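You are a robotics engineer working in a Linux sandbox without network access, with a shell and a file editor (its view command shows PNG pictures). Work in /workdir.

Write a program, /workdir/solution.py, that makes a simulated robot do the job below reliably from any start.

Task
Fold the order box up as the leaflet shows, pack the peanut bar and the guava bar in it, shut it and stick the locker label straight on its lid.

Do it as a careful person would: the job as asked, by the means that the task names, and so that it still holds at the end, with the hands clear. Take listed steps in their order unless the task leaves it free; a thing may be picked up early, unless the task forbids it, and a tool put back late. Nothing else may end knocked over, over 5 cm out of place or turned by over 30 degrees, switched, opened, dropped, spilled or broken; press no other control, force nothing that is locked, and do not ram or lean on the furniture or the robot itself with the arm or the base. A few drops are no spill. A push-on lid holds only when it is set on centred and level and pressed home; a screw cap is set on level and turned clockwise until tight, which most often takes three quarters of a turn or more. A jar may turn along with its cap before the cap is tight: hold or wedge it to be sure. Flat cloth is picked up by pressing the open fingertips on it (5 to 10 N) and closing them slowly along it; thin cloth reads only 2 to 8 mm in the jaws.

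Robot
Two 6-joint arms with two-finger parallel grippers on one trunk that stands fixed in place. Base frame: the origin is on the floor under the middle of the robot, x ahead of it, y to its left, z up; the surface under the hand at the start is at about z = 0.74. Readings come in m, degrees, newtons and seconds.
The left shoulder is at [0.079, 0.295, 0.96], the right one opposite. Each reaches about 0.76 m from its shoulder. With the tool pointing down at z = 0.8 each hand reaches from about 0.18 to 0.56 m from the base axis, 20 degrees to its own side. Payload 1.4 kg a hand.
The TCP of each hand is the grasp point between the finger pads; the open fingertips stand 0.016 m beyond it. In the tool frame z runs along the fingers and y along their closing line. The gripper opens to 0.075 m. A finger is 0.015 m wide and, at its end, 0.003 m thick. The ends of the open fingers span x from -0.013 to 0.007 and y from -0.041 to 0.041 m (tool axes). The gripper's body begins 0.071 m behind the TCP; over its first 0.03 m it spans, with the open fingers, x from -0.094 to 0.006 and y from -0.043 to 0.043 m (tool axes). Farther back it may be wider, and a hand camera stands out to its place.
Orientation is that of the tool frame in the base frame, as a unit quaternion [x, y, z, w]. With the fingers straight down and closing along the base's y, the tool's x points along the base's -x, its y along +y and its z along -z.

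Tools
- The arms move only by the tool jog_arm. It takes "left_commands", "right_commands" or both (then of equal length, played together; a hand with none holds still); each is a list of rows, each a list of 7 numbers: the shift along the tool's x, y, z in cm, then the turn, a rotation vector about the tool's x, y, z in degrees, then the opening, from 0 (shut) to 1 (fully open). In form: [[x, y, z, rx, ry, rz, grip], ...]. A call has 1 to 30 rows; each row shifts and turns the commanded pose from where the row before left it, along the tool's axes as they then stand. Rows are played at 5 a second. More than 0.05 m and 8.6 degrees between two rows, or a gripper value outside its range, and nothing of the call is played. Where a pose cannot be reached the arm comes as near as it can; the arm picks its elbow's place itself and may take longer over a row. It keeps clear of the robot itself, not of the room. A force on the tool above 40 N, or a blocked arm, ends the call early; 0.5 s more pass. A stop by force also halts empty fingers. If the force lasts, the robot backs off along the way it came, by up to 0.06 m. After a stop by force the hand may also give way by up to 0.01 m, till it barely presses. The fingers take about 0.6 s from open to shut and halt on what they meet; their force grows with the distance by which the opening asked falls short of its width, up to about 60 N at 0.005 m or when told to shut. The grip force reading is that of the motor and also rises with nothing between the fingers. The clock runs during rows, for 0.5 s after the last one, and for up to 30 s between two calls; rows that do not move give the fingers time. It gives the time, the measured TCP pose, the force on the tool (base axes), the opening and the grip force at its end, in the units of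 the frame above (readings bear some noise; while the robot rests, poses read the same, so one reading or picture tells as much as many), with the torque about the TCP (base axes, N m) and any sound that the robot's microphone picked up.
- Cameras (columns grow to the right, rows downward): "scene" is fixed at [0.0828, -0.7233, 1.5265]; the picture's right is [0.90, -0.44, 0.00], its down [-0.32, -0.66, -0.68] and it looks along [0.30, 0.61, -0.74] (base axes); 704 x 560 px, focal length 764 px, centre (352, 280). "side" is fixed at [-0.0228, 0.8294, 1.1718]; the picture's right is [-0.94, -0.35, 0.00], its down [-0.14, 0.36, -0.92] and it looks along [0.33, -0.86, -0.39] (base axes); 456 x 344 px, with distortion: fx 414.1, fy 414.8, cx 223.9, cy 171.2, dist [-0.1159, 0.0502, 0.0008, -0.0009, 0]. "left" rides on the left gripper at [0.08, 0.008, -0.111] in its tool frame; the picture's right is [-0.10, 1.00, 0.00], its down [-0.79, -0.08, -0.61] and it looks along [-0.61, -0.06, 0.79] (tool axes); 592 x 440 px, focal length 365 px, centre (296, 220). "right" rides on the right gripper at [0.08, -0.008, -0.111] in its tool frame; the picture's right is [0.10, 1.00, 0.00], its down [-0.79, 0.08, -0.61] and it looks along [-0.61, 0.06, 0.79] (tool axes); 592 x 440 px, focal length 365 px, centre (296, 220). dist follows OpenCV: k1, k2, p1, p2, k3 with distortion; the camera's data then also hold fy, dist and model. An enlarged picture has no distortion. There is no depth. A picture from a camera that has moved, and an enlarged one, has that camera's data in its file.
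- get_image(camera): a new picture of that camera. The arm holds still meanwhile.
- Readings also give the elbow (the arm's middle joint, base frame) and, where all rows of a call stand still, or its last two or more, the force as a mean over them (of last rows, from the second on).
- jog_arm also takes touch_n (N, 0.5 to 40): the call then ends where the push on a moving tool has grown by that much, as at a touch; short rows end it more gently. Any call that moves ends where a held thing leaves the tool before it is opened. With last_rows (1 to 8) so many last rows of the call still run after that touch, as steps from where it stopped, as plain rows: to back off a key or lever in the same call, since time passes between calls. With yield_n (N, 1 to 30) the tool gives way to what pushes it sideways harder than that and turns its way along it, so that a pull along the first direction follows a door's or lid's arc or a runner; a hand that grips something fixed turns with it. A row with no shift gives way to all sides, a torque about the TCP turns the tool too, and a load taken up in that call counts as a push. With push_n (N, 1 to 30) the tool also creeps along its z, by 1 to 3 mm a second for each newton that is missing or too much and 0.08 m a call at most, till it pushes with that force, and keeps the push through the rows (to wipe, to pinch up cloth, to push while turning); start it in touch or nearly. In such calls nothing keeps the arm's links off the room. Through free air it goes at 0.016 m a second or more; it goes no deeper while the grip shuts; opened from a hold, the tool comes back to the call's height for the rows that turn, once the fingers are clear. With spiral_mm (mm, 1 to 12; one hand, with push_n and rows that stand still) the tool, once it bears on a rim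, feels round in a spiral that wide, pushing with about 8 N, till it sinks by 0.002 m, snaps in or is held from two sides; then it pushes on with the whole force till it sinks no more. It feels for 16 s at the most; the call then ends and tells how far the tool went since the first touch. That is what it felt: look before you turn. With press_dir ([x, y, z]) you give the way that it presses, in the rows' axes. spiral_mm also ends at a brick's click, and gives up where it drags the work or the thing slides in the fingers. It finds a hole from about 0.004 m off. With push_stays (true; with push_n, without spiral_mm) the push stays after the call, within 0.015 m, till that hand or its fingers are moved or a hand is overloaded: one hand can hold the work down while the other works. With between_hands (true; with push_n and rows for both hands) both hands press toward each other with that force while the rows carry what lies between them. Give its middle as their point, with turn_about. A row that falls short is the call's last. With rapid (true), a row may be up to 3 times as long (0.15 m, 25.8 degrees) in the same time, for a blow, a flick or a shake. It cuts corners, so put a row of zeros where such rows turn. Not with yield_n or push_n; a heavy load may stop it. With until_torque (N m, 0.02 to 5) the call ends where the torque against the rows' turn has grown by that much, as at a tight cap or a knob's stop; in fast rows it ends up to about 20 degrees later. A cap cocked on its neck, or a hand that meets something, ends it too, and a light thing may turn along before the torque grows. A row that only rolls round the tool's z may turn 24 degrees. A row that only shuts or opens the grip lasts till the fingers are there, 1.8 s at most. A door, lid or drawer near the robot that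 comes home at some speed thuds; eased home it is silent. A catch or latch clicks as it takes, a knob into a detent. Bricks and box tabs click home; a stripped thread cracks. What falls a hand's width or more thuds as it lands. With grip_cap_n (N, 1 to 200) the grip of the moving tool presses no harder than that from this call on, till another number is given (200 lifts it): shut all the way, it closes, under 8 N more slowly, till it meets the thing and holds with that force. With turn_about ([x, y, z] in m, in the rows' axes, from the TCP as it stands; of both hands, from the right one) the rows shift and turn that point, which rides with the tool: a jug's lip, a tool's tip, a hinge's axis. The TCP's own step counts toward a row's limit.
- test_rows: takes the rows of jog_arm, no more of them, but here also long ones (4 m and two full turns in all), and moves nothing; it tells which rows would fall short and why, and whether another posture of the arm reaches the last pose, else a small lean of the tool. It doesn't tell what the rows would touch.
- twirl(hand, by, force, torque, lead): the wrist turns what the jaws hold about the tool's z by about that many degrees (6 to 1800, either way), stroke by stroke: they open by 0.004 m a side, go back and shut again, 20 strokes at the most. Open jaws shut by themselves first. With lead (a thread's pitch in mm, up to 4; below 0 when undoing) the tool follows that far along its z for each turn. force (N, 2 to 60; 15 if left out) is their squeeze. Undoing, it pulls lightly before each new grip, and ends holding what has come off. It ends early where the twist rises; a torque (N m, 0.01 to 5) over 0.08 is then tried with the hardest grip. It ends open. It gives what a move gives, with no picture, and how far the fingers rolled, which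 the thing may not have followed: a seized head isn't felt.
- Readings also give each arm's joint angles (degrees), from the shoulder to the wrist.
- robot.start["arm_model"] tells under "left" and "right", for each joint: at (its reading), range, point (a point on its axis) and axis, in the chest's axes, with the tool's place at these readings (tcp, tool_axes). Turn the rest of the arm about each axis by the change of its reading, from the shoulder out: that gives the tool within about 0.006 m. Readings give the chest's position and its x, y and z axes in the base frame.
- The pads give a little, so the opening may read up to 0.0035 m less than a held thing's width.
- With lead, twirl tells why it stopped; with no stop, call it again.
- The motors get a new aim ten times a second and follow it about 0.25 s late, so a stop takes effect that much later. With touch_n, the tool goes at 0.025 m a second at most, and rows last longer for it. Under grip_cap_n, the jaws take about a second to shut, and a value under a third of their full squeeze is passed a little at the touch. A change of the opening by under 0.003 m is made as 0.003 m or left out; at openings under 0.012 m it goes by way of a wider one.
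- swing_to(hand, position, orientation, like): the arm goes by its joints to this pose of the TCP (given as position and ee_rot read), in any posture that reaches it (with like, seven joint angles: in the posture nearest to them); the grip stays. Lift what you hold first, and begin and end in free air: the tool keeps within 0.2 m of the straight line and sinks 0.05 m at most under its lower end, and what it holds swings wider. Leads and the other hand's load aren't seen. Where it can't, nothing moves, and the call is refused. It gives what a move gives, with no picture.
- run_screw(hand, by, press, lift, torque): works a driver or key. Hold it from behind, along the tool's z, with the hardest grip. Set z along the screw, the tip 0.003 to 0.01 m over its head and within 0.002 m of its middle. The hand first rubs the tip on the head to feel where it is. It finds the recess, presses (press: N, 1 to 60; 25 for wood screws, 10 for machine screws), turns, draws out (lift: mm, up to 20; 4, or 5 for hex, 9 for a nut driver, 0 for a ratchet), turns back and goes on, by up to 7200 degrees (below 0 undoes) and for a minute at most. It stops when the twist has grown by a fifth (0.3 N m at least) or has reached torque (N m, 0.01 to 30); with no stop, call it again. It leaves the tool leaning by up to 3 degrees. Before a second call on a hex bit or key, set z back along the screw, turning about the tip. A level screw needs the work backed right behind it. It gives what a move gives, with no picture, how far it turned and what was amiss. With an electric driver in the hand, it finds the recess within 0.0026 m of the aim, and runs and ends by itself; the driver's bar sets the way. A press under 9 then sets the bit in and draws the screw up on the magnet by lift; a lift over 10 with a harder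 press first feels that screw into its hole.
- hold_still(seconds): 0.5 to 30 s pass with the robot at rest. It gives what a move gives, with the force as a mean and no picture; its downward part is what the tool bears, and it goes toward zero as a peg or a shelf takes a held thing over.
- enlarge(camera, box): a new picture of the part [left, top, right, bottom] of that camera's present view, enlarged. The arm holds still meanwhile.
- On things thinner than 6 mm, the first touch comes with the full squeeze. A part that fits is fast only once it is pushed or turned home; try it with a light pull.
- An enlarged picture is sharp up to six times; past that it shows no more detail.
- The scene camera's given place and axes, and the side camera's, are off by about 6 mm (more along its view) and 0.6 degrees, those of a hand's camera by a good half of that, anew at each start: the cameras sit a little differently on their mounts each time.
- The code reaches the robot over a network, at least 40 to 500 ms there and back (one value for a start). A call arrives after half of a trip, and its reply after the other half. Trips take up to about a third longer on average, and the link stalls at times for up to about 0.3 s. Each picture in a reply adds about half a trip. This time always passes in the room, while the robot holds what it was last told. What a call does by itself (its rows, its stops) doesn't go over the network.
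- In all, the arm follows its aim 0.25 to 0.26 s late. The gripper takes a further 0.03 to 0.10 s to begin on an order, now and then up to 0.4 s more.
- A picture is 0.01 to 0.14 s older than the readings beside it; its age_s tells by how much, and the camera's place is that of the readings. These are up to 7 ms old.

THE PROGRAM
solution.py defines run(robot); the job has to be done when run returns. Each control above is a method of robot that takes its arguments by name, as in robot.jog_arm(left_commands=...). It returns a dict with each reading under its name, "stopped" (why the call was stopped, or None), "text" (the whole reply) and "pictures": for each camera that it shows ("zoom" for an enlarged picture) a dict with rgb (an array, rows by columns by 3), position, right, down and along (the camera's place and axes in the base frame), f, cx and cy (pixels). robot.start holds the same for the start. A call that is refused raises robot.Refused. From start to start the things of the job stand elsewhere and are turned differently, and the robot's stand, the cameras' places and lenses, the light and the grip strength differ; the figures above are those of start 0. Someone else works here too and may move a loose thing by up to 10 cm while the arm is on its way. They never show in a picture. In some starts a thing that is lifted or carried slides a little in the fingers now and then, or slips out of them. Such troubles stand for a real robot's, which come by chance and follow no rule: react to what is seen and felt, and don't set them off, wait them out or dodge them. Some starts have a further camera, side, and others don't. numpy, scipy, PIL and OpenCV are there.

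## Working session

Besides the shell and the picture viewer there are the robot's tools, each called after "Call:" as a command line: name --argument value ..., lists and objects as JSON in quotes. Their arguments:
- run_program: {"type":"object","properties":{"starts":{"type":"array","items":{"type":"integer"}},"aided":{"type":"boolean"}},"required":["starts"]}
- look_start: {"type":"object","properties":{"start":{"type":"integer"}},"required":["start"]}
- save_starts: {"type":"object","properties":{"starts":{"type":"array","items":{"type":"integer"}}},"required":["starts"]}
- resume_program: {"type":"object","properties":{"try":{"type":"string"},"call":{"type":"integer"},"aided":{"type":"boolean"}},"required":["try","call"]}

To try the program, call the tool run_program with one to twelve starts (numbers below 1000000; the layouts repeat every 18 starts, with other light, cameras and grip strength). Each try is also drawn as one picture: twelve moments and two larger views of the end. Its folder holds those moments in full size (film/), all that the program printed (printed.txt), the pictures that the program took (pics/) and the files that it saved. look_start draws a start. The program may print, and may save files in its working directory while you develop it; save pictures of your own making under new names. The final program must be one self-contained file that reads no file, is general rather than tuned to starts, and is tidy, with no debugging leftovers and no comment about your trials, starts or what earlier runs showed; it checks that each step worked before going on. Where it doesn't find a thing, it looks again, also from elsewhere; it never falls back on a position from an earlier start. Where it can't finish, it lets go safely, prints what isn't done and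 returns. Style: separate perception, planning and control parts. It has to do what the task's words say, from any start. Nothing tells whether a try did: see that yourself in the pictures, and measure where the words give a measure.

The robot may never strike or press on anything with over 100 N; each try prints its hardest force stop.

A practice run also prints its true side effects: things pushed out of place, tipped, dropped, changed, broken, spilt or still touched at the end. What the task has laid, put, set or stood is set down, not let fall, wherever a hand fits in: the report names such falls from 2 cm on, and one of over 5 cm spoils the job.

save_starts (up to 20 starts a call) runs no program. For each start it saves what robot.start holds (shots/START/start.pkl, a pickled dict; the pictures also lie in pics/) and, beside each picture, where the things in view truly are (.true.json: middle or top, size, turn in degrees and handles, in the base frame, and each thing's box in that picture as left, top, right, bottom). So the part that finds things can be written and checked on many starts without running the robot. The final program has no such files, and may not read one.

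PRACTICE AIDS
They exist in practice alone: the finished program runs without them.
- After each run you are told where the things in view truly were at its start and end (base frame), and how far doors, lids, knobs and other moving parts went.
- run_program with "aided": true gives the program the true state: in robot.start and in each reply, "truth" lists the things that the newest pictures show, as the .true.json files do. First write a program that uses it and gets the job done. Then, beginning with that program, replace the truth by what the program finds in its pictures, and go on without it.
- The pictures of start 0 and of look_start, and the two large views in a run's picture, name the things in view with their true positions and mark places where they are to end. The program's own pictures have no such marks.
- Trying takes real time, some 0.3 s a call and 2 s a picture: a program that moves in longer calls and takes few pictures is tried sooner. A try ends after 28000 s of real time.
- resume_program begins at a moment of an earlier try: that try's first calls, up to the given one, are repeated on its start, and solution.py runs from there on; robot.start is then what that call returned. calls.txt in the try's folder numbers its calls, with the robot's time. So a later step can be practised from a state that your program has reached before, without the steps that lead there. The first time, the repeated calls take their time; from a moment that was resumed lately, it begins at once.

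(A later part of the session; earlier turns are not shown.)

Call:
run_program --starts '[0,1,6,7,8,11,12,17]' --aided true

```text
start 0: the program ran to its end; ended at 1287 s after 702 calls; force stops 1, the hardest at 40 N; side effects: none; picture: runs/088_start0/film.png
truly, at the start (base frame, m): order box middle [0.346, 0.008, 0.741], turned -71.0 degrees; peanut bar middle [0.411, 0.255, 0.748], turned 12.0 degrees; order box inside top [0.35, 0.01, 0.743], turned -71.0 degrees; guava bar middle [0.297, 0.344, 0.748], turned -157.0 degrees; locker label middle [0.268, -0.398, 0.815], turned -74.0 degrees; order box right front ear middle [0.303, -0.127, 0.741], turned to -0.0 degrees (shut 90.0, open 0.0); order box right outer wall middle [0.386, -0.107, 0.741], turned to -0.0 degrees (shut 90.0, open 0.0); order box right wall top middle [0.396, -0.138, 0.741], turned to 0.0 degrees (shut 90.0, open 0.0); order box front wall middle [0.265, -0.019, 0.741], turned to 0.0 degrees (shut 90.0, open 0.0); order box right inner wall middle [0.406, -0.168, 0.741], turned to 0.0 degrees (shut 90.0, open 0.0); order box left inner wall middle [0.286, 0.185, 0.741], turned to 0.0 degrees (shut 90.0, open 0.0); order box left wall top middle [0.296, 0.155, 0.741], turned to 0.0 degrees (shut 90.0, open 0.0); order box left outer wall middle [0.306, 0.124, 0.741], turned to -0.0 degrees (shut 90.0, open 0.0); order box left back ear middle [0.389, 0.144, 0.741], turned to 0.0 degrees (shut 90.0, open 0.0); order box right back ear middle [0.463, -0.073, 0.741], turned to 0.0 degrees (shut 90.0, open 0.0); order box back wall middle [0.427, 0.036, 0.741], turned to -0.0 degrees (shut 90.0, open 0.0)
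truly, at the end (base frame, m): order box middle [0.393, -0.022, 0.741], turned -92.0 degrees; peanut bar middle [0.395, -0.041, 0.751], turned 88.0 degrees; order box inside top [0.397, -0.022, 0.743], turned -92.0 degrees; guava bar middle [0.401, 0.023, 0.751], turned -91.0 degrees; locker label middle [0.394, -0.024, 0.8], turned -79.0 degrees; order box front wall middle [0.337, -0.02, 0.77], turned to 89.4 degrees (shut 90.0, open 0.0); order box tuck flap middle [0.34, -0.02, 0.769], turned to 88.2 degrees (shut 90.0, open 0.0); order box lid middle [0.394, -0.022, 0.797], turned to 91.3 degrees (shut 90.0, open 0.0); order box left wall top middle [0.396, 0.068, 0.799], turned to 93.0 degrees (shut 90.0, open 0.0); order box left front ear middle [0.364, 0.069, 0.769], turned to 89.6 degrees (shut 90.0, open 0.0); order box left lid wing middle [0.396, 0.057, 0.776], turned to 99.4 degrees (shut 90.0, open 0.0); order box left inner wall middle [0.396, 0.065, 0.771], turned to 86.3 degrees (shut 90.0, open 0.0); order box left outer wall middle [0.396, 0.072, 0.771], turned to 89.5 degrees (shut 90.0, open 0.0); order box right wall top middle [0.391, -0.112, 0.8], turned to 88.7 degrees (shut 90.0, open 0.0); order box right front ear middle [0.359, -0.111, 0.769], turned to 89.5 degrees (shut 90.0, open 0.0); order box right lid wing middle [0.392, -0.1, 0.776], turned to 101.3 degrees (shut 90.0, open 0.0)
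truly, parts that move: order box right front ear turns from 90 (shut) to 0 (open) degrees: -0 at the start, -34.7 to 157.2 on the way, 89.5 at the end; order box right outer wall turns from 90 (shut) to 0 (open) degrees: -0 at the start, -0.1 to 90.4 on the way, 89.5 at the end; order box right wall top turns from 90 (shut) to 0 (open) degrees: 0 at the start, -0.2 to 95.2 on the way, 88.7 at the end; order box front wall turns from 90 (shut) to 0 (open) degrees: 0 at the start, 0 to 148.4 on the way, 89.4 at the end; order box right inner wall turns from 90 (shut) to 0 (open) degrees: 0 at the start, 0 to 108.5 on the way, 90.6 at the end; order box left inner wall turns from 90 (shut) to 0 (open) degrees: 0 at the start, 0 to 109.2 on the way, 86.3 at the end; order box left wall top turns from 90 (shut) to 0 (open) degrees: 0 at the start, -0.2 to 98.1 on the way, 93 at the end; order box left outer wall turns from 90 (shut) to 0 (open) degrees: -0 at the start, -0 to 90.4 on the way, 89.5 at the end

start 1: the program ran to its end; ended at 464 s after 260 calls; force stops 0; side effects: none; picture: runs/088_start1/film.png
truly, at the start (base frame, m): order box middle [0.265, 0.152, 0.741], turned -100.0 degrees; peanut bar middle [0.433, 0.394, 0.748], turned -55.0 degrees; order box inside top [0.269, 0.151, 0.743], turned -100.0 degrees; guava bar middle [0.231, 0.493, 0.748], turned -31.0 degrees; locker label middle [0.44, -0.245, 0.815], turned -91.0 degrees; order box right outer wall middle [0.243, 0.032, 0.741], turned to -0.0 degrees (shut 90.0, open 0.0); order box right wall top middle [0.237, 0.0, 0.741], turned to 0.0 degrees (shut 90.0, open 0.0); order box right back ear middle [0.327, 0.024, 0.741], turned to 0.0 degrees (shut 90.0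, open 0.0); order box right inner wall middle [0.232, -0.031, 0.741], turned to 0.0 degrees (shut 90.0, open 0.0); order box right front ear middle [0.162, 0.054, 0.741], turned to -0.0 degrees (shut 90.0, open 0.0); order box back wall middle [0.35, 0.137, 0.741], turned to -0.0 degrees (shut 90.0, open 0.0); order box front wall middle [0.181, 0.167, 0.741], turned to 0.0 degrees (shut 90.0, open 0.0); order box left front ear middle [0.203, 0.28, 0.741], turned to -0.0 degrees (shut 90.0, open 0.0); order box left wall top middle [0.293, 0.304, 0.741], turned to 0.0 degrees (shut 90.0, open 0.0); order box left inner wall middle [0.299, 0.336, 0.741], turned to 0.0 degrees (shut 90.0, open 0.0); order box right lid wing middle [0.414, 0.02, 0.741], turned to 0.0 degrees (shut 90.0, open 0.0)
truly, at the end (base frame, m): order box middle [0.265, 0.152, 0.741], turned -100.0 degrees; peanut bar middle [0.433, 0.394, 0.748], turned -55.0 degrees; order box inside top [0.269, 0.151, 0.743], turned -100.0 degrees; guava bar middle [0.231, 0.493, 0.748], turned -31.0 degrees; locker label middle [0.44, -0.245, 0.815], turned -91.0 degrees; label feeder middle [0.5, -0.246, 0.777], turned -91.0 degrees; order box left front ear middle [0.203, 0.28, 0.741], turned to -0.0 degrees (shut 90.0, open 0.0); order box left inner wall middle [0.299, 0.336, 0.741], turned to 0.0 degrees (shut 90.0, open 0.0); order box left wall top middle [0.293, 0.304, 0.741], turned to 0.0 degrees (shut 90.0, open 0.0); order box left outer wall middle [0.287, 0.273, 0.741], turned to -0.0 degrees (shut 90.0, open 0.0); order box front wall middle [0.181, 0.167, 0.741], turned to 0.0 degrees (shut 90.0, open 0.0); order box left back ear middle [0.369, 0.25, 0.741], turned to 0.0 degrees (shut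 90.0, open 0.0); order box back wall middle [0.35, 0.137, 0.741], turned to -0.0 degrees (shut 90.0, open 0.0); order box right inner wall middle [0.232, -0.031, 0.741], turned to 0.0 degrees (shut 90.0, open 0.0); order box right lid wing middle [0.414, 0.02, 0.741], turned to 0.0 degrees (shut 90.0, open 0.0); order box left lid wing middle [0.451, 0.223, 0.741], turned to 0.0 degrees (shut 90.0, open 0.0)
truly, parts that move: order box right outer wall turns from 90 (shut) to 0 (open) degrees: -0 at the start, -0 to -0 on the way, -0 at the end; order box right wall top turns from 90 (shut) to 0 (open) degrees: 0 at the start, 0 to 0 on the way, 0 at the end; order box right back ear turns from 90 (shut) to 0 (open) degrees: 0 at the start, 0 to 0 on the way, 0 at the end; order box right inner wall turns from 90 (shut) to 0 (open) degrees: 0 at the start, 0 to 0 on the way, 0 at the end; order box right front ear turns from 90 (shut) to 0 (open) degrees: -0 at the start, -0 to -0 on the way, -0 at the end; order box back wall turns from 90 (shut) to 0 (open) degrees: -0 at the start, -0 to -0 on the way, -0 at the end; order box front wall turns from 90 (shut) to 0 (open) degrees: 0 at the start, 0 to 0 on the way, 0 at the end; order box left front ear turns from 90 (shut) to 0 (open) degrees: -0 at the start, -0 to -0 on the way, -0 at the end

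start 6: the program ran to its end; ended at 1320 s after 688 calls; force stops 0; side effects: none; picture: runs/088_start6/film.png
truly, at the start (base frame, m): order box middle [0.383, 0.064, 0.741], turned -81.0 degrees; peanut bar middle [0.291, 0.34, 0.748], turned -121.0 degrees; order box inside top [0.386, 0.065, 0.743], turned -81.0 degrees; guava bar middle [0.489, 0.389, 0.748], turned 20.0 degrees; locker label middle [0.399, -0.27, 0.815], turned -128.0 degrees; label feeder middle [0.446, -0.307, 0.777], turned -128.0 degrees; order box left inner wall middle [0.355, 0.249, 0.741], turned to 0.0 degrees (shut 90.0, open 0.0); order box left wall top middle [0.359, 0.217, 0.741], turned to 0.0 degrees (shut 90.0, open 0.0); order box left outer wall middle [0.364, 0.185, 0.741], turned to -0.0 degrees (shut 90.0, open 0.0); order box left front ear middle [0.282, 0.165, 0.741], turned to -0.0 degrees (shut 90.0, open 0.0); order box left back ear middle [0.449, 0.19, 0.741], turned to 0.0 degrees (shut 90.0, open 0.0); order box front wall middle [0.298, 0.051, 0.741], turned to 0.0 degrees (shut 90.0, open 0.0); order box back wall middle [0.467, 0.077, 0.741], turned to -0.0 degrees (shut 90.0, open 0.0); order box left lid wing middle [0.535, 0.192, 0.741], turned to 0.0 degrees (shut 90.0, open 0.0); order box lid middle [0.55, 0.089, 0.741], turned to -0.0 degrees (shut 90.0, open 0.0); order box right inner wall middle [0.411, -0.121, 0.741], turned to 0.0 degrees (shut 90.0, open 0.0)
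truly, at the end (base frame, m): order box middle [0.407, 0.086, 0.741], turned -93.0 degrees; peanut bar middle [0.408, 0.055, 0.751], turned -93.0 degrees; order box inside top [0.411, 0.086, 0.743], turned -93.0 degrees; guava bar middle [0.416, 0.119, 0.751], turned 86.0 degrees; locker label middle [0.399, -0.27, 0.815], turned -128.0 degrees; label feeder middle [0.446, -0.307, 0.777], turned -128.0 degrees; order box right wall top middle [0.402, -0.004, 0.8], turned to 88.9 degrees (shut 90.0, open 0.0); order box right outer wall middle [0.402, -0.008, 0.771], turned to 89.5 degrees (shut 90.0, open 0.0); order box right front ear middle [0.37, -0.003, 0.77], turned to 89.5 degrees (shut 90.0, open 0.0); order box right back ear middle [0.433, -0.006, 0.769], turned to 89.5 degrees (shut 90.0, open 0.0); order box right inner wall middle [0.402, -0.001, 0.771], turned to 90.4 degrees (shut 90.0, open 0.0); order box right lid wing middle [0.403, 0.008, 0.776], turned to 101.8 degrees (shut 90.0, open 0.0); order box lid middle [0.407, 0.086, 0.797], turned to 91.1 degrees (shut 90.0, open 0.0); order box tuck flap middle [0.353, 0.089, 0.769], turned to 88.5 degrees (shut 90.0, open 0.0); order box front wall middle [0.35, 0.089, 0.77], turned to 89.1 degrees (shut 90.0, open 0.0); order box back wall middle [0.462, 0.083, 0.771], turned to 91.3 degrees (shut 90.0, open 0.0)
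truly, parts that move: order box left inner wall turns from 90 (shut) to 0 (open) degrees: 0 at the start, 0 to 109.2 on the way, 86.5 at the end; order box left wall top turns from 90 (shut) to 0 (open) degrees: 0 at the start, -0.3 to 97.9 on the way, 92.8 at the end; order box left outer wall turns from 90 (shut) to 0 (open) degrees: -0 at the start, -0 to 90.5 on the way, 89.5 at the end; order box left front ear turns from 90 (shut) to 0 (open) degrees: -0 at the start, -28 to 159.8 on the way, 89.5 at the end; order box left back ear turns from 90 (shut) to 0 (open) degrees: 0 at the start, -38.2 to 156.4 on the way, 89.5 at the end; order box front wall turns from 90 (shut) to 0 (open) degrees: 0 at the start, 0 to 147 on the way, 89.1 at the end; order box back wall turns from 90 (shut) to 0 (open) degrees: -0 at the start, -0 to 150.4 on the way, 91.3 at the end; order box left lid wing turns from 90 (shut) to 0 (open) degrees: 0 at the start, 0 to 157.3 on the way, 93.4 at the end

start 7: the program ran to its end; ended at 1192 s after 736 calls; force stops 0; side effects: ob box flap is still touched; picture: runs/088_start7/film.png
truly, at the start (base frame, m): order box middle [0.375, -0.113, 0.741], turned -105.0 degrees; peanut bar middle [0.368, 0.25, 0.748], turned 167.0 degrees; order box inside top [0.379, -0.114, 0.743], turned -105.0 degrees; guava bar middle [0.535, 0.125, 0.748], turned -66.0 degrees; locker label middle [0.565, -0.361, 0.815], turned -119.0 degrees; order box right outer wall middle [0.344, -0.231, 0.741], turned to -0.0 degrees (shut 90.0, open 0.0); order box right wall top middle [0.335, -0.263, 0.741], turned to 0.0 degrees (shut 90.0, open 0.0); order box right front ear middle [0.264, -0.203, 0.741], turned to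 -0.0 degrees (shut 90.0, open 0.0); order box right inner wall middle [0.327, -0.294, 0.741], turned to 0.0 degrees (shut 90.0, open 0.0); order box right back ear middle [0.427, -0.246, 0.741], turned to 0.0 degrees (shut 90.0, open 0.0); order box front wall middle [0.292, -0.091, 0.741], turned to 0.0 degrees (shut 90.0, open 0.0); order box back wall middle [0.458, -0.135, 0.741], turned to -0.0 degrees (shut 90.0, open 0.0); order box left front ear middle [0.323, 0.019, 0.741], turned to -0.0 degrees (shut 90.0, open 0.0); order box right lid wing middle [0.513, -0.256, 0.741], turned to 0.0 degrees (shut 90.0, open 0.0); order box left outer wall middle [0.406, 0.005, 0.741], turned to -0.0 degrees (shut 90.0, open 0.0); order box left wall top middle [0.414, 0.037, 0.741], turned to 0.0 degrees (shut 90.0, open 0.0)
truly, at the end (base frame, m): order box middle [0.522, -0.015, 0.741], turned -100.0 degrees; peanut bar middle [0.516, -0.047, 0.751], turned 80.0 degrees; order box inside top [0.526, -0.016, 0.743], turned -100.0 degrees; guava bar middle [0.52, 0.017, 0.751], turned -100.0 degrees; locker label middle [0.565, -0.361, 0.815], turned -119.0 degrees; order box tuck flap middle [0.493, -0.01, 0.876], turned to 84.6 degrees (shut 90.0, open 0.0); order box front wall middle [0.466, -0.005, 0.77], turned to 90.6 degrees (shut 90.0, open 0.0); order box left lid wing middle [0.543, 0.06, 0.833], turned to 102.2 degrees (shut 90.0, open 0.0); order box left front ear middle [0.507, 0.079, 0.769], turned to 89.5 degrees (shut 90.0, open 0.0); order box left wall top middle [0.538, 0.074, 0.799], turned to 93.4 degrees (shut 90.0, open 0.0); order box lid middle [0.546, -0.02, 0.844], turned to 36.4 degrees (shut 90.0, open 0.0); order box left inner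 wall middle [0.537, 0.07, 0.771], turned to 85.9 degrees (shut 90.0, open 0.0); order box left outer wall middle [0.539, 0.077, 0.771], turned to 89.5 degrees (shut 90.0, open 0.0); order box left back ear middle [0.569, 0.068, 0.769], turned to 89.5 degrees (shut 90.0, open 0.0); order box right lid wing middle [0.515, -0.093, 0.833], turned to 102.6 degrees (shut 90.0, open 0.0); order box right front ear middle [0.475, -0.098, 0.769], turned to 89.5 degrees (shut 90.0, open 0.0)
truly, parts that move: order box right outer wall turns from 90 (shut) to 0 (open) degrees: -0 at the start, -0 to 90.5 on the way, 89.5 at the end; order box right wall top turns from 90 (shut) to 0 (open) degrees: 0 at the start, -0.1 to 97 on the way, 90.6 at the end; order box right front ear turns from 90 (shut) to 0 (open) degrees: -0 at the start, -69.1 to 153.6 on the way, 89.5 at the end; order box right inner wall turns from 90 (shut) to 0 (open) degrees: 0 at the start, 0 to 108.1 on the way, 88.7 at the end; order box right back ear turns from 90 (shut) to 0 (open) degrees: 0 at the start, -15.2 to 158.7 on the way, 89.5 at the end; order box front wall turns from 90 (shut) to 0 (open) degrees: 0 at the start, 0 to 158 on the way, 90.6 at the end; order box back wall turns from 90 (shut) to 0 (open) degrees: -0 at the start, -0 to 143.6 on the way, 89.8 at the end; order box left front ear turns from 90 (shut) to 0 (open) degrees: -0 at the start, -69.1 to 158.3 on the way, 89.5 at the end

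start 8: the program ran to its end; ended at 1295 s after 762 calls; force stops 0; side effects: ob label is still touched; picture: runs/088_start8/film.png
truly, at the start (base frame, m): order box middle [0.255, 0.04, 0.741], turned -97.0 degrees; peanut bar middle [0.293, 0.349, 0.748], turned -24.0 degrees; order box inside top [0.259, 0.039, 0.743], turned -97.0 degrees; guava bar middle [0.476, 0.243, 0.748], turned 57.0 degrees; locker label middle [0.448, -0.336, 0.815], turned -70.0 degrees; order box right outer wall middle [0.24, -0.082, 0.741], turned to -0.0 degrees (shut 90.0, open 0.0); order box right back ear middle [0.324, -0.085, 0.741], turned to 0.0 degrees (shut 90.0, open 0.0); order box right wall top middle [0.236, -0.114, 0.741], turned to 0.0 degrees (shut 90.0, open 0.0); order box left back ear middle [0.353, 0.143, 0.741], turned to 0.0 degrees (shut 90.0, open 0.0); order box left inner wall middle [0.278, 0.225, 0.741], turned to 0.0 degrees (shut 90.0, open 0.0); order box left wall top middle [0.274, 0.193, 0.741], turned to 0.0 degrees (shut 90.0, open 0.0); order box left outer wall middle [0.27, 0.161, 0.741], turned to -0.0 degrees (shut 90.0, open 0.0); order box right inner wall middle [0.232, -0.146, 0.741], turned to 0.0 degrees (shut 90.0, open 0.0); order box right front ear middle [0.157, -0.064, 0.741], turned to -0.0 degrees (shut 90.0, open 0.0); order box back wall middle [0.34, 0.029, 0.741], turned to -0.0 degrees (shut 90.0, open 0.0); order box left lid wing middle [0.437, 0.121, 0.741], turned to 0.0 degrees (shut 90.0, open 0.0)
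truly, at the end (base frame, m): order box middle [0.41, 0.046, 0.741], turned -88.0 degrees; peanut bar middle [0.415, 0.011, 0.751], turned -89.0 degrees; order box inside top [0.414, 0.046, 0.743], turned -88.0 degrees; guava bar middle [0.412, 0.076, 0.751], turned 91.0 degrees; locker label middle [0.412, 0.046, 0.799], turned -97.0 degrees; order box lid middle [0.411, 0.046, 0.797], turned to 91.4 degrees (shut 90.0, open 0.0); order box left lid wing middle [0.408, 0.123, 0.776], turned to 101.8 degrees (shut 90.0, open 0.0); order box left wall top middle [0.407, 0.136, 0.8], turned to 89.2 degrees (shut 90.0, open 0.0); order box left inner wall middle [0.407, 0.132, 0.771], turned to 90.1 degrees (shut 90.0, open 0.0); order box back wall middle [0.466, 0.048, 0.771], turned to 91.0 degrees (shut 90.0, open 0.0); order box left back ear middle [0.438, 0.137, 0.769], turned to 89.5 degrees (shut 90.0, open 0.0); order box left outer wall middle [0.407, 0.139, 0.771], turned to 89.5 degrees (shut 90.0, open 0.0); order box front wall middle [0.353, 0.044, 0.77], turned to 89.4 degrees (shut 90.0, open 0.0); order box tuck flap middle [0.356, 0.044, 0.769], turned to 88.2 degrees (shut 90.0, open 0.0); order box left front ear middle [0.375, 0.135, 0.769], turned to 89.5 degrees (shut 90.0, open 0.0); order box right lid wing middle [0.414, -0.032, 0.776], turned to 101.3 degrees (shut 90.0, open 0.0)
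truly, parts that move: order box right outer wall turns from 90 (shut) to 0 (open) degrees: -0 at the start, -0 to 90.4 on the way, 89.5 at the end; order box right back ear turns from 90 (shut) to 0 (open) degrees: 0 at the start, -30.5 to 160.2 on the way, 89.5 at the end; order box right wall top turns from 90 (shut) to 0 (open) degrees: 0 at the start, -0.2 to 96.9 on the way, 88.6 at the end; order box left back ear turns from 90 (shut) to 0 (open) degrees: 0 at the start, -30.5 to 161.1 on the way, 89.5 at the end; order box left inner wall turns from 90 (shut) to 0 (open) degrees: 0 at the start, 0 to 110.5 on the way, 90.1 at the end; order box left wall top turns from 90 (shut) to 0 (open) degrees: 0 at the start, -0.2 to 97.1 on the way, 89.2 at the end; order box left outer wall turns from 90 (shut) to 0 (open) degrees: -0 at the start, -8.9 to 90.5 on the way, 89.5 at the end; order box right inner wall turns from 90 (shut) to 0 (open) degrees: 0 at the start, 0 to 109.1 on the way, 90.7 at the end

start 11: the program ran to its end; ended at 213 s after 100 calls; force stops 0; side effects: none; picture: runs/088_start11/film.png
truly, at the start (base frame, m): order box middle [0.448, 0.087, 0.741], turned -124.0 degrees; peanut bar middle [0.548, 0.399, 0.748], turned 54.0 degrees; order box inside top [0.452, 0.085, 0.743], turned -124.0 degrees; guava bar middle [0.569, 0.546, 0.748], turned -37.0 degrees; locker label middle [0.376, -0.263, 0.815], turned -78.0 degrees; order box right inner wall middle [0.344, -0.068, 0.741], turned to 0.0 degrees (shut 90.0, open 0.0); order box right wall top middle [0.362, -0.041, 0.741], turned to 0.0 degrees (shut 90.0, open 0.0); order box right front ear middle [0.314, 0.039, 0.741], turned to -0.0 degrees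 (shut 90.0, open 0.0); order box right outer wall middle [0.38, -0.014, 0.741], turned to -0.0 degrees (shut 90.0, open 0.0); order box right back ear middle [0.454, -0.055, 0.741], turned to 0.0 degrees (shut 90.0, open 0.0); order box front wall middle [0.377, 0.135, 0.741], turned to 0.0 degrees (shut 90.0, open 0.0); label feeder middle [0.435, -0.251, 0.777], turned -78.0 degrees; order box right lid wing middle [0.532, -0.093, 0.741], turned to 0.0 degrees (shut 90.0, open 0.0); order box back wall middle [0.519, 0.04, 0.741], turned to -0.0 degrees (shut 90.0, open 0.0); order box lid middle [0.589, -0.007, 0.741], turned to -0.0 degrees (shut 90.0, open 0.0); order box left front ear middle [0.442, 0.23, 0.741], turned to -0.0 degrees (shut 90.0, open 0.0)
truly, at the end (base frame, m): order box middle [0.395, 0.091, 0.741], turned -96.0 degrees; peanut bar middle [0.548, 0.399, 0.748], turned 54.0 degrees; order box inside top [0.399, 0.09, 0.743], turned -96.0 degrees; guava bar middle [0.569, 0.546, 0.748], turned -37.0 degrees; locker label middle [0.376, -0.263, 0.815], turned -78.0 degrees; label feeder middle [0.435, -0.251, 0.777], turned -78.0 degrees; order box left front ear middle [0.332, 0.213, 0.762], turned to 0.0 degrees (shut 90.0, open 0.0); order box right inner wall middle [0.374, -0.095, 0.743], turned to -0.0 degrees (shut 90.0, open 0.0); order box left inner wall middle [0.415, 0.276, 0.743], turned to -0.0 degrees (shut 90.0, open 0.0); order box left wall top middle [0.412, 0.245, 0.742], turned to -0.0 degrees (shut 90.0, open 0.0); order box left outer wall middle [0.408, 0.212, 0.742], turned to 0.7 degrees (shut 90.0, open 0.0); order box front wall middle [0.319, 0.099, 0.762], turned to 46.4 degrees (shut 90.0, open 0.0); order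 box right wall top middle [0.378, -0.063, 0.742], turned to -0.0 degrees (shut 90.0, open 0.0); order box right back ear middle [0.462, -0.032, 0.755], turned to 0.1 degrees (shut 90.0, open 0.0); order box right outer wall middle [0.381, -0.031, 0.742], turned to 0.8 degrees (shut 90.0, open 0.0); order box right lid wing middle [0.538, -0.029, 0.798], turned to 0.2 degrees (shut 90.0, open 0.0)
truly, parts that move: order box right inner wall turns from 90 (shut) to 0 (open) degrees: 0 at the start, 0 to 0 on the way, -0 at the end; order box right wall top turns from 90 (shut) to 0 (open) degrees: 0 at the start, 0 to 0 on the way, -0 at the end; order box right front ear turns from 90 (shut) to 0 (open) degrees: -0 at the start, -0 to 1.3 on the way, 1.2 at the end; order box right outer wall turns from 90 (shut) to 0 (open) degrees: -0 at the start, -0 to 2.4 on the way, 0.8 at the end; order box right back ear turns from 90 (shut) to 0 (open) degrees: 0 at the start, 0 to 0.1 on the way, 0.1 at the end; order box front wall turns from 90 (shut) to 0 (open) degrees: 0 at the start, 0 to 82.5 on the way, 46.4 at the end; order box right lid wing turns from 90 (shut) to 0 (open) degrees: 0 at the start, 0 to 0.2 on the way, 0.2 at the end; order box back wall turns from 90 (shut) to 0 (open) degrees: -0 at the start, -0 to 66.1 on the way, 29.7 at the end

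start 12: the program ran to its end; ended at 1326 s after 756 calls; force stops 0; side effects: ob guava broken; picture: runs/088_start12/film.png
truly, at the start (base frame, m): order box middle [0.401, 0.138, 0.741], turned -79.0 degrees; peanut bar middle [0.453, 0.428, 0.748], turned 72.0 degrees; order box inside top [0.405, 0.139, 0.743], turned -79.0 degrees; guava bar middle [0.572, 0.396, 0.748], turned 25.0 degrees; locker label middle [0.559, -0.233, 0.815], turned -71.0 degrees; order box left inner wall middle [0.364, 0.321, 0.741], turned to 0.0 degrees (shut 90.0, open 0.0); order box left wall top middle [0.371, 0.29, 0.741], turned to 0.0 degrees (shut 90.0, open 0.0); order box right front ear middle [0.341, 0.009, 0.741], turned to -0.0 degrees (shut 90.0, open 0.0); order box left front ear middle [0.296, 0.234, 0.741], turned to -0.0 degrees (shut 90.0, open 0.0); order box left outer wall middle [0.377, 0.258, 0.741], turned to -0.0 degrees (shut 90.0, open 0.0); order box front wall middle [0.318, 0.121, 0.741], turned to 0.0 degrees (shut 90.0, open 0.0); order box right outer wall middle [0.425, 0.018, 0.741], turned to -0.0 degrees (shut 90.0, open 0.0); order box left back ear middle [0.461, 0.267, 0.741], turned to 0.0 degrees (shut 90.0, open 0.0); order box right wall top middle [0.432, -0.014, 0.741], turned to 0.0 degrees (shut 90.0, open 0.0); order box right inner wall middle [0.438, -0.045, 0.741], turned to 0.0 degrees (shut 90.0, open 0.0); order box right back ear middle [0.506, 0.042, 0.741], turned to 0.0 degrees (shut 90.0, open 0.0)
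truly, at the end (base frame, m): order box middle [0.379, -0.026, 0.741], turned -92.0 degrees; peanut bar middle [0.381, -0.057, 0.751], turned 88.0 degrees; order box inside top [0.383, -0.027, 0.743], turned -92.0 degrees; guava bar middle [0.382, 0.007, 0.751], turned 87.0 degrees; locker label middle [0.535, -0.238, 0.74], turned -77.0 degrees; order box right wall top middle [0.376, -0.117, 0.8], turned to 90.3 degrees (shut 90.0, open 0.0); order box right outer wall middle [0.376, -0.12, 0.771], turned to 89.5 degrees (shut 90.0, open 0.0); order box right inner wall middle [0.376, -0.113, 0.771], turned to 89.0 degrees (shut 90.0, open 0.0); order box right front ear middle [0.344, -0.116, 0.769], turned to 89.5 degrees (shut 90.0, open 0.0); order box right back ear middle [0.407, -0.117, 0.769], turned to 89.5 degrees (shut 90.0, open 0.0); order box right lid wing middle [0.377, -0.104, 0.776], turned to 102.5 degrees (shut 90.0, open 0.0); order box lid middle [0.379, -0.026, 0.797], turned to 91.4 degrees (shut 90.0, open 0.0); order box tuck flap middle [0.325, -0.025, 0.769], turned to 88.2 degrees (shut 90.0, open 0.0); order box front wall middle [0.322, -0.025, 0.77], turned to 89.4 degrees (shut 90.0, open 0.0); order box back wall middle [0.435, -0.028, 0.771], turned to 91.1 degrees (shut 90.0, open 0.0); label feeder middle [0.616, -0.214, 0.777], turned -71.0 degrees
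truly, parts that move: order box left inner wall turns from 90 (shut) to 0 (open) degrees: 0 at the start, 0 to 108.3 on the way, 89.7 at the end; order box left wall top turns from 90 (shut) to 0 (open) degrees: 0 at the start, -0.1 to 96.8 on the way, 89.6 at the end; order box right front ear turns from 90 (shut) to 0 (open) degrees: -0 at the start, -68.9 to 152.6 on the way, 89.5 at the end; order box left front ear turns from 90 (shut) to 0 (open) degrees: -0 at the start, -68.9 to 160.5 on the way, 89.5 at the end; order box left outer wall turns from 90 (shut) to 0 (open) degrees: -0 at the start, -18.6 to 90.6 on the way, 89.5 at the end; order box front wall turns from 90 (shut) to 0 (open) degrees: 0 at the start, 0 to 158 on the way, 89.4 at the end; order box right outer wall turns from 90 (shut) to 0 (open) degrees: -0 at the start, -0 to 90.5 on the way, 89.5 at the end; order box left back ear turns from 90 (shut) to 0 (open) degrees: 0 at the start, -33.5 to 166.8 on the way, 89.5 at the end

start 17: the program ran to its end; ended at 898 s after 525 calls; force stops 0; side effects: ob box is still touched; ob box right side is still touched; picture: runs/088_start17/film.png
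truly, at the start (base frame, m): order box middle [0.329, 0.022, 0.741], turned -93.0 degrees; peanut bar middle [0.217, 0.393, 0.748], turned 100.0 degrees; order box inside top [0.333, 0.022, 0.743], turned -93.0 degrees; guava bar middle [0.435, 0.34, 0.748], turned 19.0 degrees; locker label middle [0.405, -0.236, 0.815], turned -94.0 degrees; order box right front ear middle [0.238, -0.088, 0.741], turned to -0.0 degrees (shut 90.0, open 0.0); order box front wall middle [0.244, 0.027, 0.741], turned to 0.0 degrees (shut 90.0, open 0.0); order box right outer wall middle [0.322, -0.1, 0.741], turned to -0.0 degrees (shut 90.0, open 0.0); order box right wall top middle [0.32, -0.133, 0.741], turned to 0.0 degrees (shut 90.0, open 0.0); order box left inner wall middle [0.341, 0.208, 0.741], turned to 0.0 degrees (shut 90.0, open 0.0); order box right inner wall middle [0.318, -0.164, 0.741], turned to 0.0 degrees (shut 90.0, open 0.0); order box left wall top middle [0.339, 0.177, 0.741], turned to 0.0 degrees (shut 90.0, open 0.0); order box right back ear middle [0.406, -0.098, 0.741], turned to 0.0 degrees (shut 90.0, open 0.0); order box back wall middle [0.415, 0.017, 0.741], turned to -0.0 degrees (shut 90.0, open 0.0); order box left outer wall middle [0.337, 0.144, 0.741], turned to -0.0 degrees (shut 90.0, open 0.0); order box left front ear middle [0.252, 0.142, 0.741], turned to -0.0 degrees (shut 90.0, open 0.0)
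truly, at the end (base frame, m): order box middle [0.398, 0.107, 0.741], turned -85.0 degrees; peanut bar middle [0.217, 0.393, 0.748], turned 100.0 degrees; order box inside top [0.402, 0.108, 0.743], turned -85.0 degrees; guava bar middle [0.436, 0.414, 0.748], turned 90.0 degrees; locker label middle [0.405, -0.236, 0.815], turned -94.0 degrees; order box right outer wall middle [0.41, -0.015, 0.741], turned to -0.0 degrees (shut 90.0, open 0.0); order box right back ear middle [0.44, 0.024, 0.771], turned to 96.7 degrees (shut 90.0, open 0.0); order box right front ear middle [0.374, 0.014, 0.77], turned to 88.7 degrees (shut 90.0, open 0.0); order box left front ear middle [0.357, 0.194, 0.77], turned to 89.6 degrees (shut 90.0, open 0.0); order box right wall top middle [0.413, -0.047, 0.742], turned to 0.4 degrees (shut 90.0, open 0.0); order box left inner wall middle [0.384, 0.25, 0.798], turned to 56.1 degrees (shut 90.0, open 0.0); order box left back ear middle [0.423, 0.204, 0.771], turned to 80.3 degrees (shut 90.0, open 0.0); order box left lid wing middle [0.444, 0.214, 0.856], turned to 18.2 degrees (shut 90.0, open 0.0); order box left outer wall middle [0.387, 0.227, 0.753], turned to 24.2 degrees (shut 90.0, open 0.0); order box left wall top middle [0.384, 0.255, 0.768], turned to 24.1 degrees (shut 90.0, open 0.0); order box right inner wall middle [0.416, -0.078, 0.742], turned to 0.3 degrees (shut 90.0, open 0.0)
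truly, parts that move: order box right front ear turns from 90 (shut) to 0 (open) degrees: -0 at the start, -30.7 to 151 on the way, 88.7 at the end; order box front wall turns from 90 (shut) to 0 (open) degrees: 0 at the start, 0 to 147.4 on the way, 88.1 at the end; order box right outer wall turns from 90 (shut) to 0 (open) degrees: -0 at the start, -0 to 1 on the way, -0 at the end; order box right wall top turns from 90 (shut) to 0 (open) degrees: 0 at the start, 0 to 0.4 on the way, 0.4 at the end; order box left inner wall turns from 90 (shut) to 0 (open) degrees: 0 at the start, 0 to 113 on the way, 56.1 at the end; order box right inner wall turns from 90 (shut) to 0 (open) degrees: 0 at the start, 0 to 0.3 on the way, 0.3 at the end; order box left wall top turns from 90 (shut) to 0 (open) degrees: 0 at the start, -0.1 to 48 on the way, 24.1 at the end; order box right back ear turns from 90 (shut) to 0 (open) degrees: 0 at the start, -31.4 to 165.5 on the way, 96.7 at the end
```

```bash
cd /workdir && python3 sm.py 088
```

```text
S0: **13@362 stopped in row 11 (left hand): limit at 40 N ; **15@461 the guava bar slipped out of the fingers; **19@675 the label doesn't stay where it is; **19@700 the label doesn't stay where it is; **19@700 EXC; FINAL label 1,-2,58 yaw 13 tilt 2 lw=99 lt=93 li=86 rw=101; 1286s real 2271 cpu 104 pics 369
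S1: **0@90 the hands' cameras don't show the flat box; **0@175 the hands' cameras don't show the flat box; **0@260 the hands' cameras don't show the flat box; **0@260 EXC; 462s real 499 cpu 18 pics 150
S6: **19@659 out of reach; **19@671 out of reach; **19@686 out of reach; **19@686 EXC; FINAL label 11,-356,73 yaw -35 tilt 0 rw=102; 1319s real 2316 cpu 109 pics 346
S7: **14@514 the peanut bar isn't in the fingers; **18@678 the tuck flap isn't inside the front wall; **18@707 the box doesn't stay where it is; **18@736 the box doesn't stay where it is; **18@736 EXC; 1191s real 2136 cpu 121 pics 402
S8: **19@750 out of reach; **19@760 EXC; FINAL label 2,-0,57 yaw -9 tilt 2 lw=102 rw=101; 1295s real 2416 cpu 106 pics 362
S11: **2@88 no arm reaches there; **2@96 no arm reaches there; **2@100 no arm reaches there; **2@100 EXC; 207s real 380 cpu 38 pics 62
S12: **14@429 the peanut bar slipped out of the fingers; **19@705 the label isn't seen; **19@754 the label isn't seen; **19@754 EXC; FINAL label 162,-207,-2 yaw 15 tilt 180 rw=102; 1324s real 2201 cpu 85 pics 388
S17: **12@413 the side wall sprang back; **12@485 the side wall sprang back; **12@525 the side wall sprang back; **12@525 EXC; 897s real 1571 cpu 94 pics 296
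```

```bash
cd /workdir && ls && wc -l src/*.py dev/*.py
```

```text
__pycache__
bd.sh
build.sh
bx.sh
bx_old.sh
dev
dry.py
dryall.sh
ed.py
exp
lib.py
mont.py
off.py
out.sh
pics
plot.py
rep.sh
runs
shots
sm.py
solution.py
src
src_old
src_old1
src_old2
start0
tmp
v.py
   207 src/a_geom.py
    88 src/b_model.py
    58 src/c0_world.py
   220 src/c2_vision.py
   103 src/c3_things.py
    72 src/c4_armmodel.py
   257 src/d_plan.py
    16 src/f0_poses.py
   327 src/f1_moves.py
   193 src/f2_moves.py
   111 src/f3_places.py
   167 src/g0_body.py
   126 src/g1_hands.py
   166 src/g2_eyes.py
   334 src/h_job.py
    30 dev/a_util.py
   200 dev/b_harness.py
    28 dev/c_replay.py
  2703 total
```

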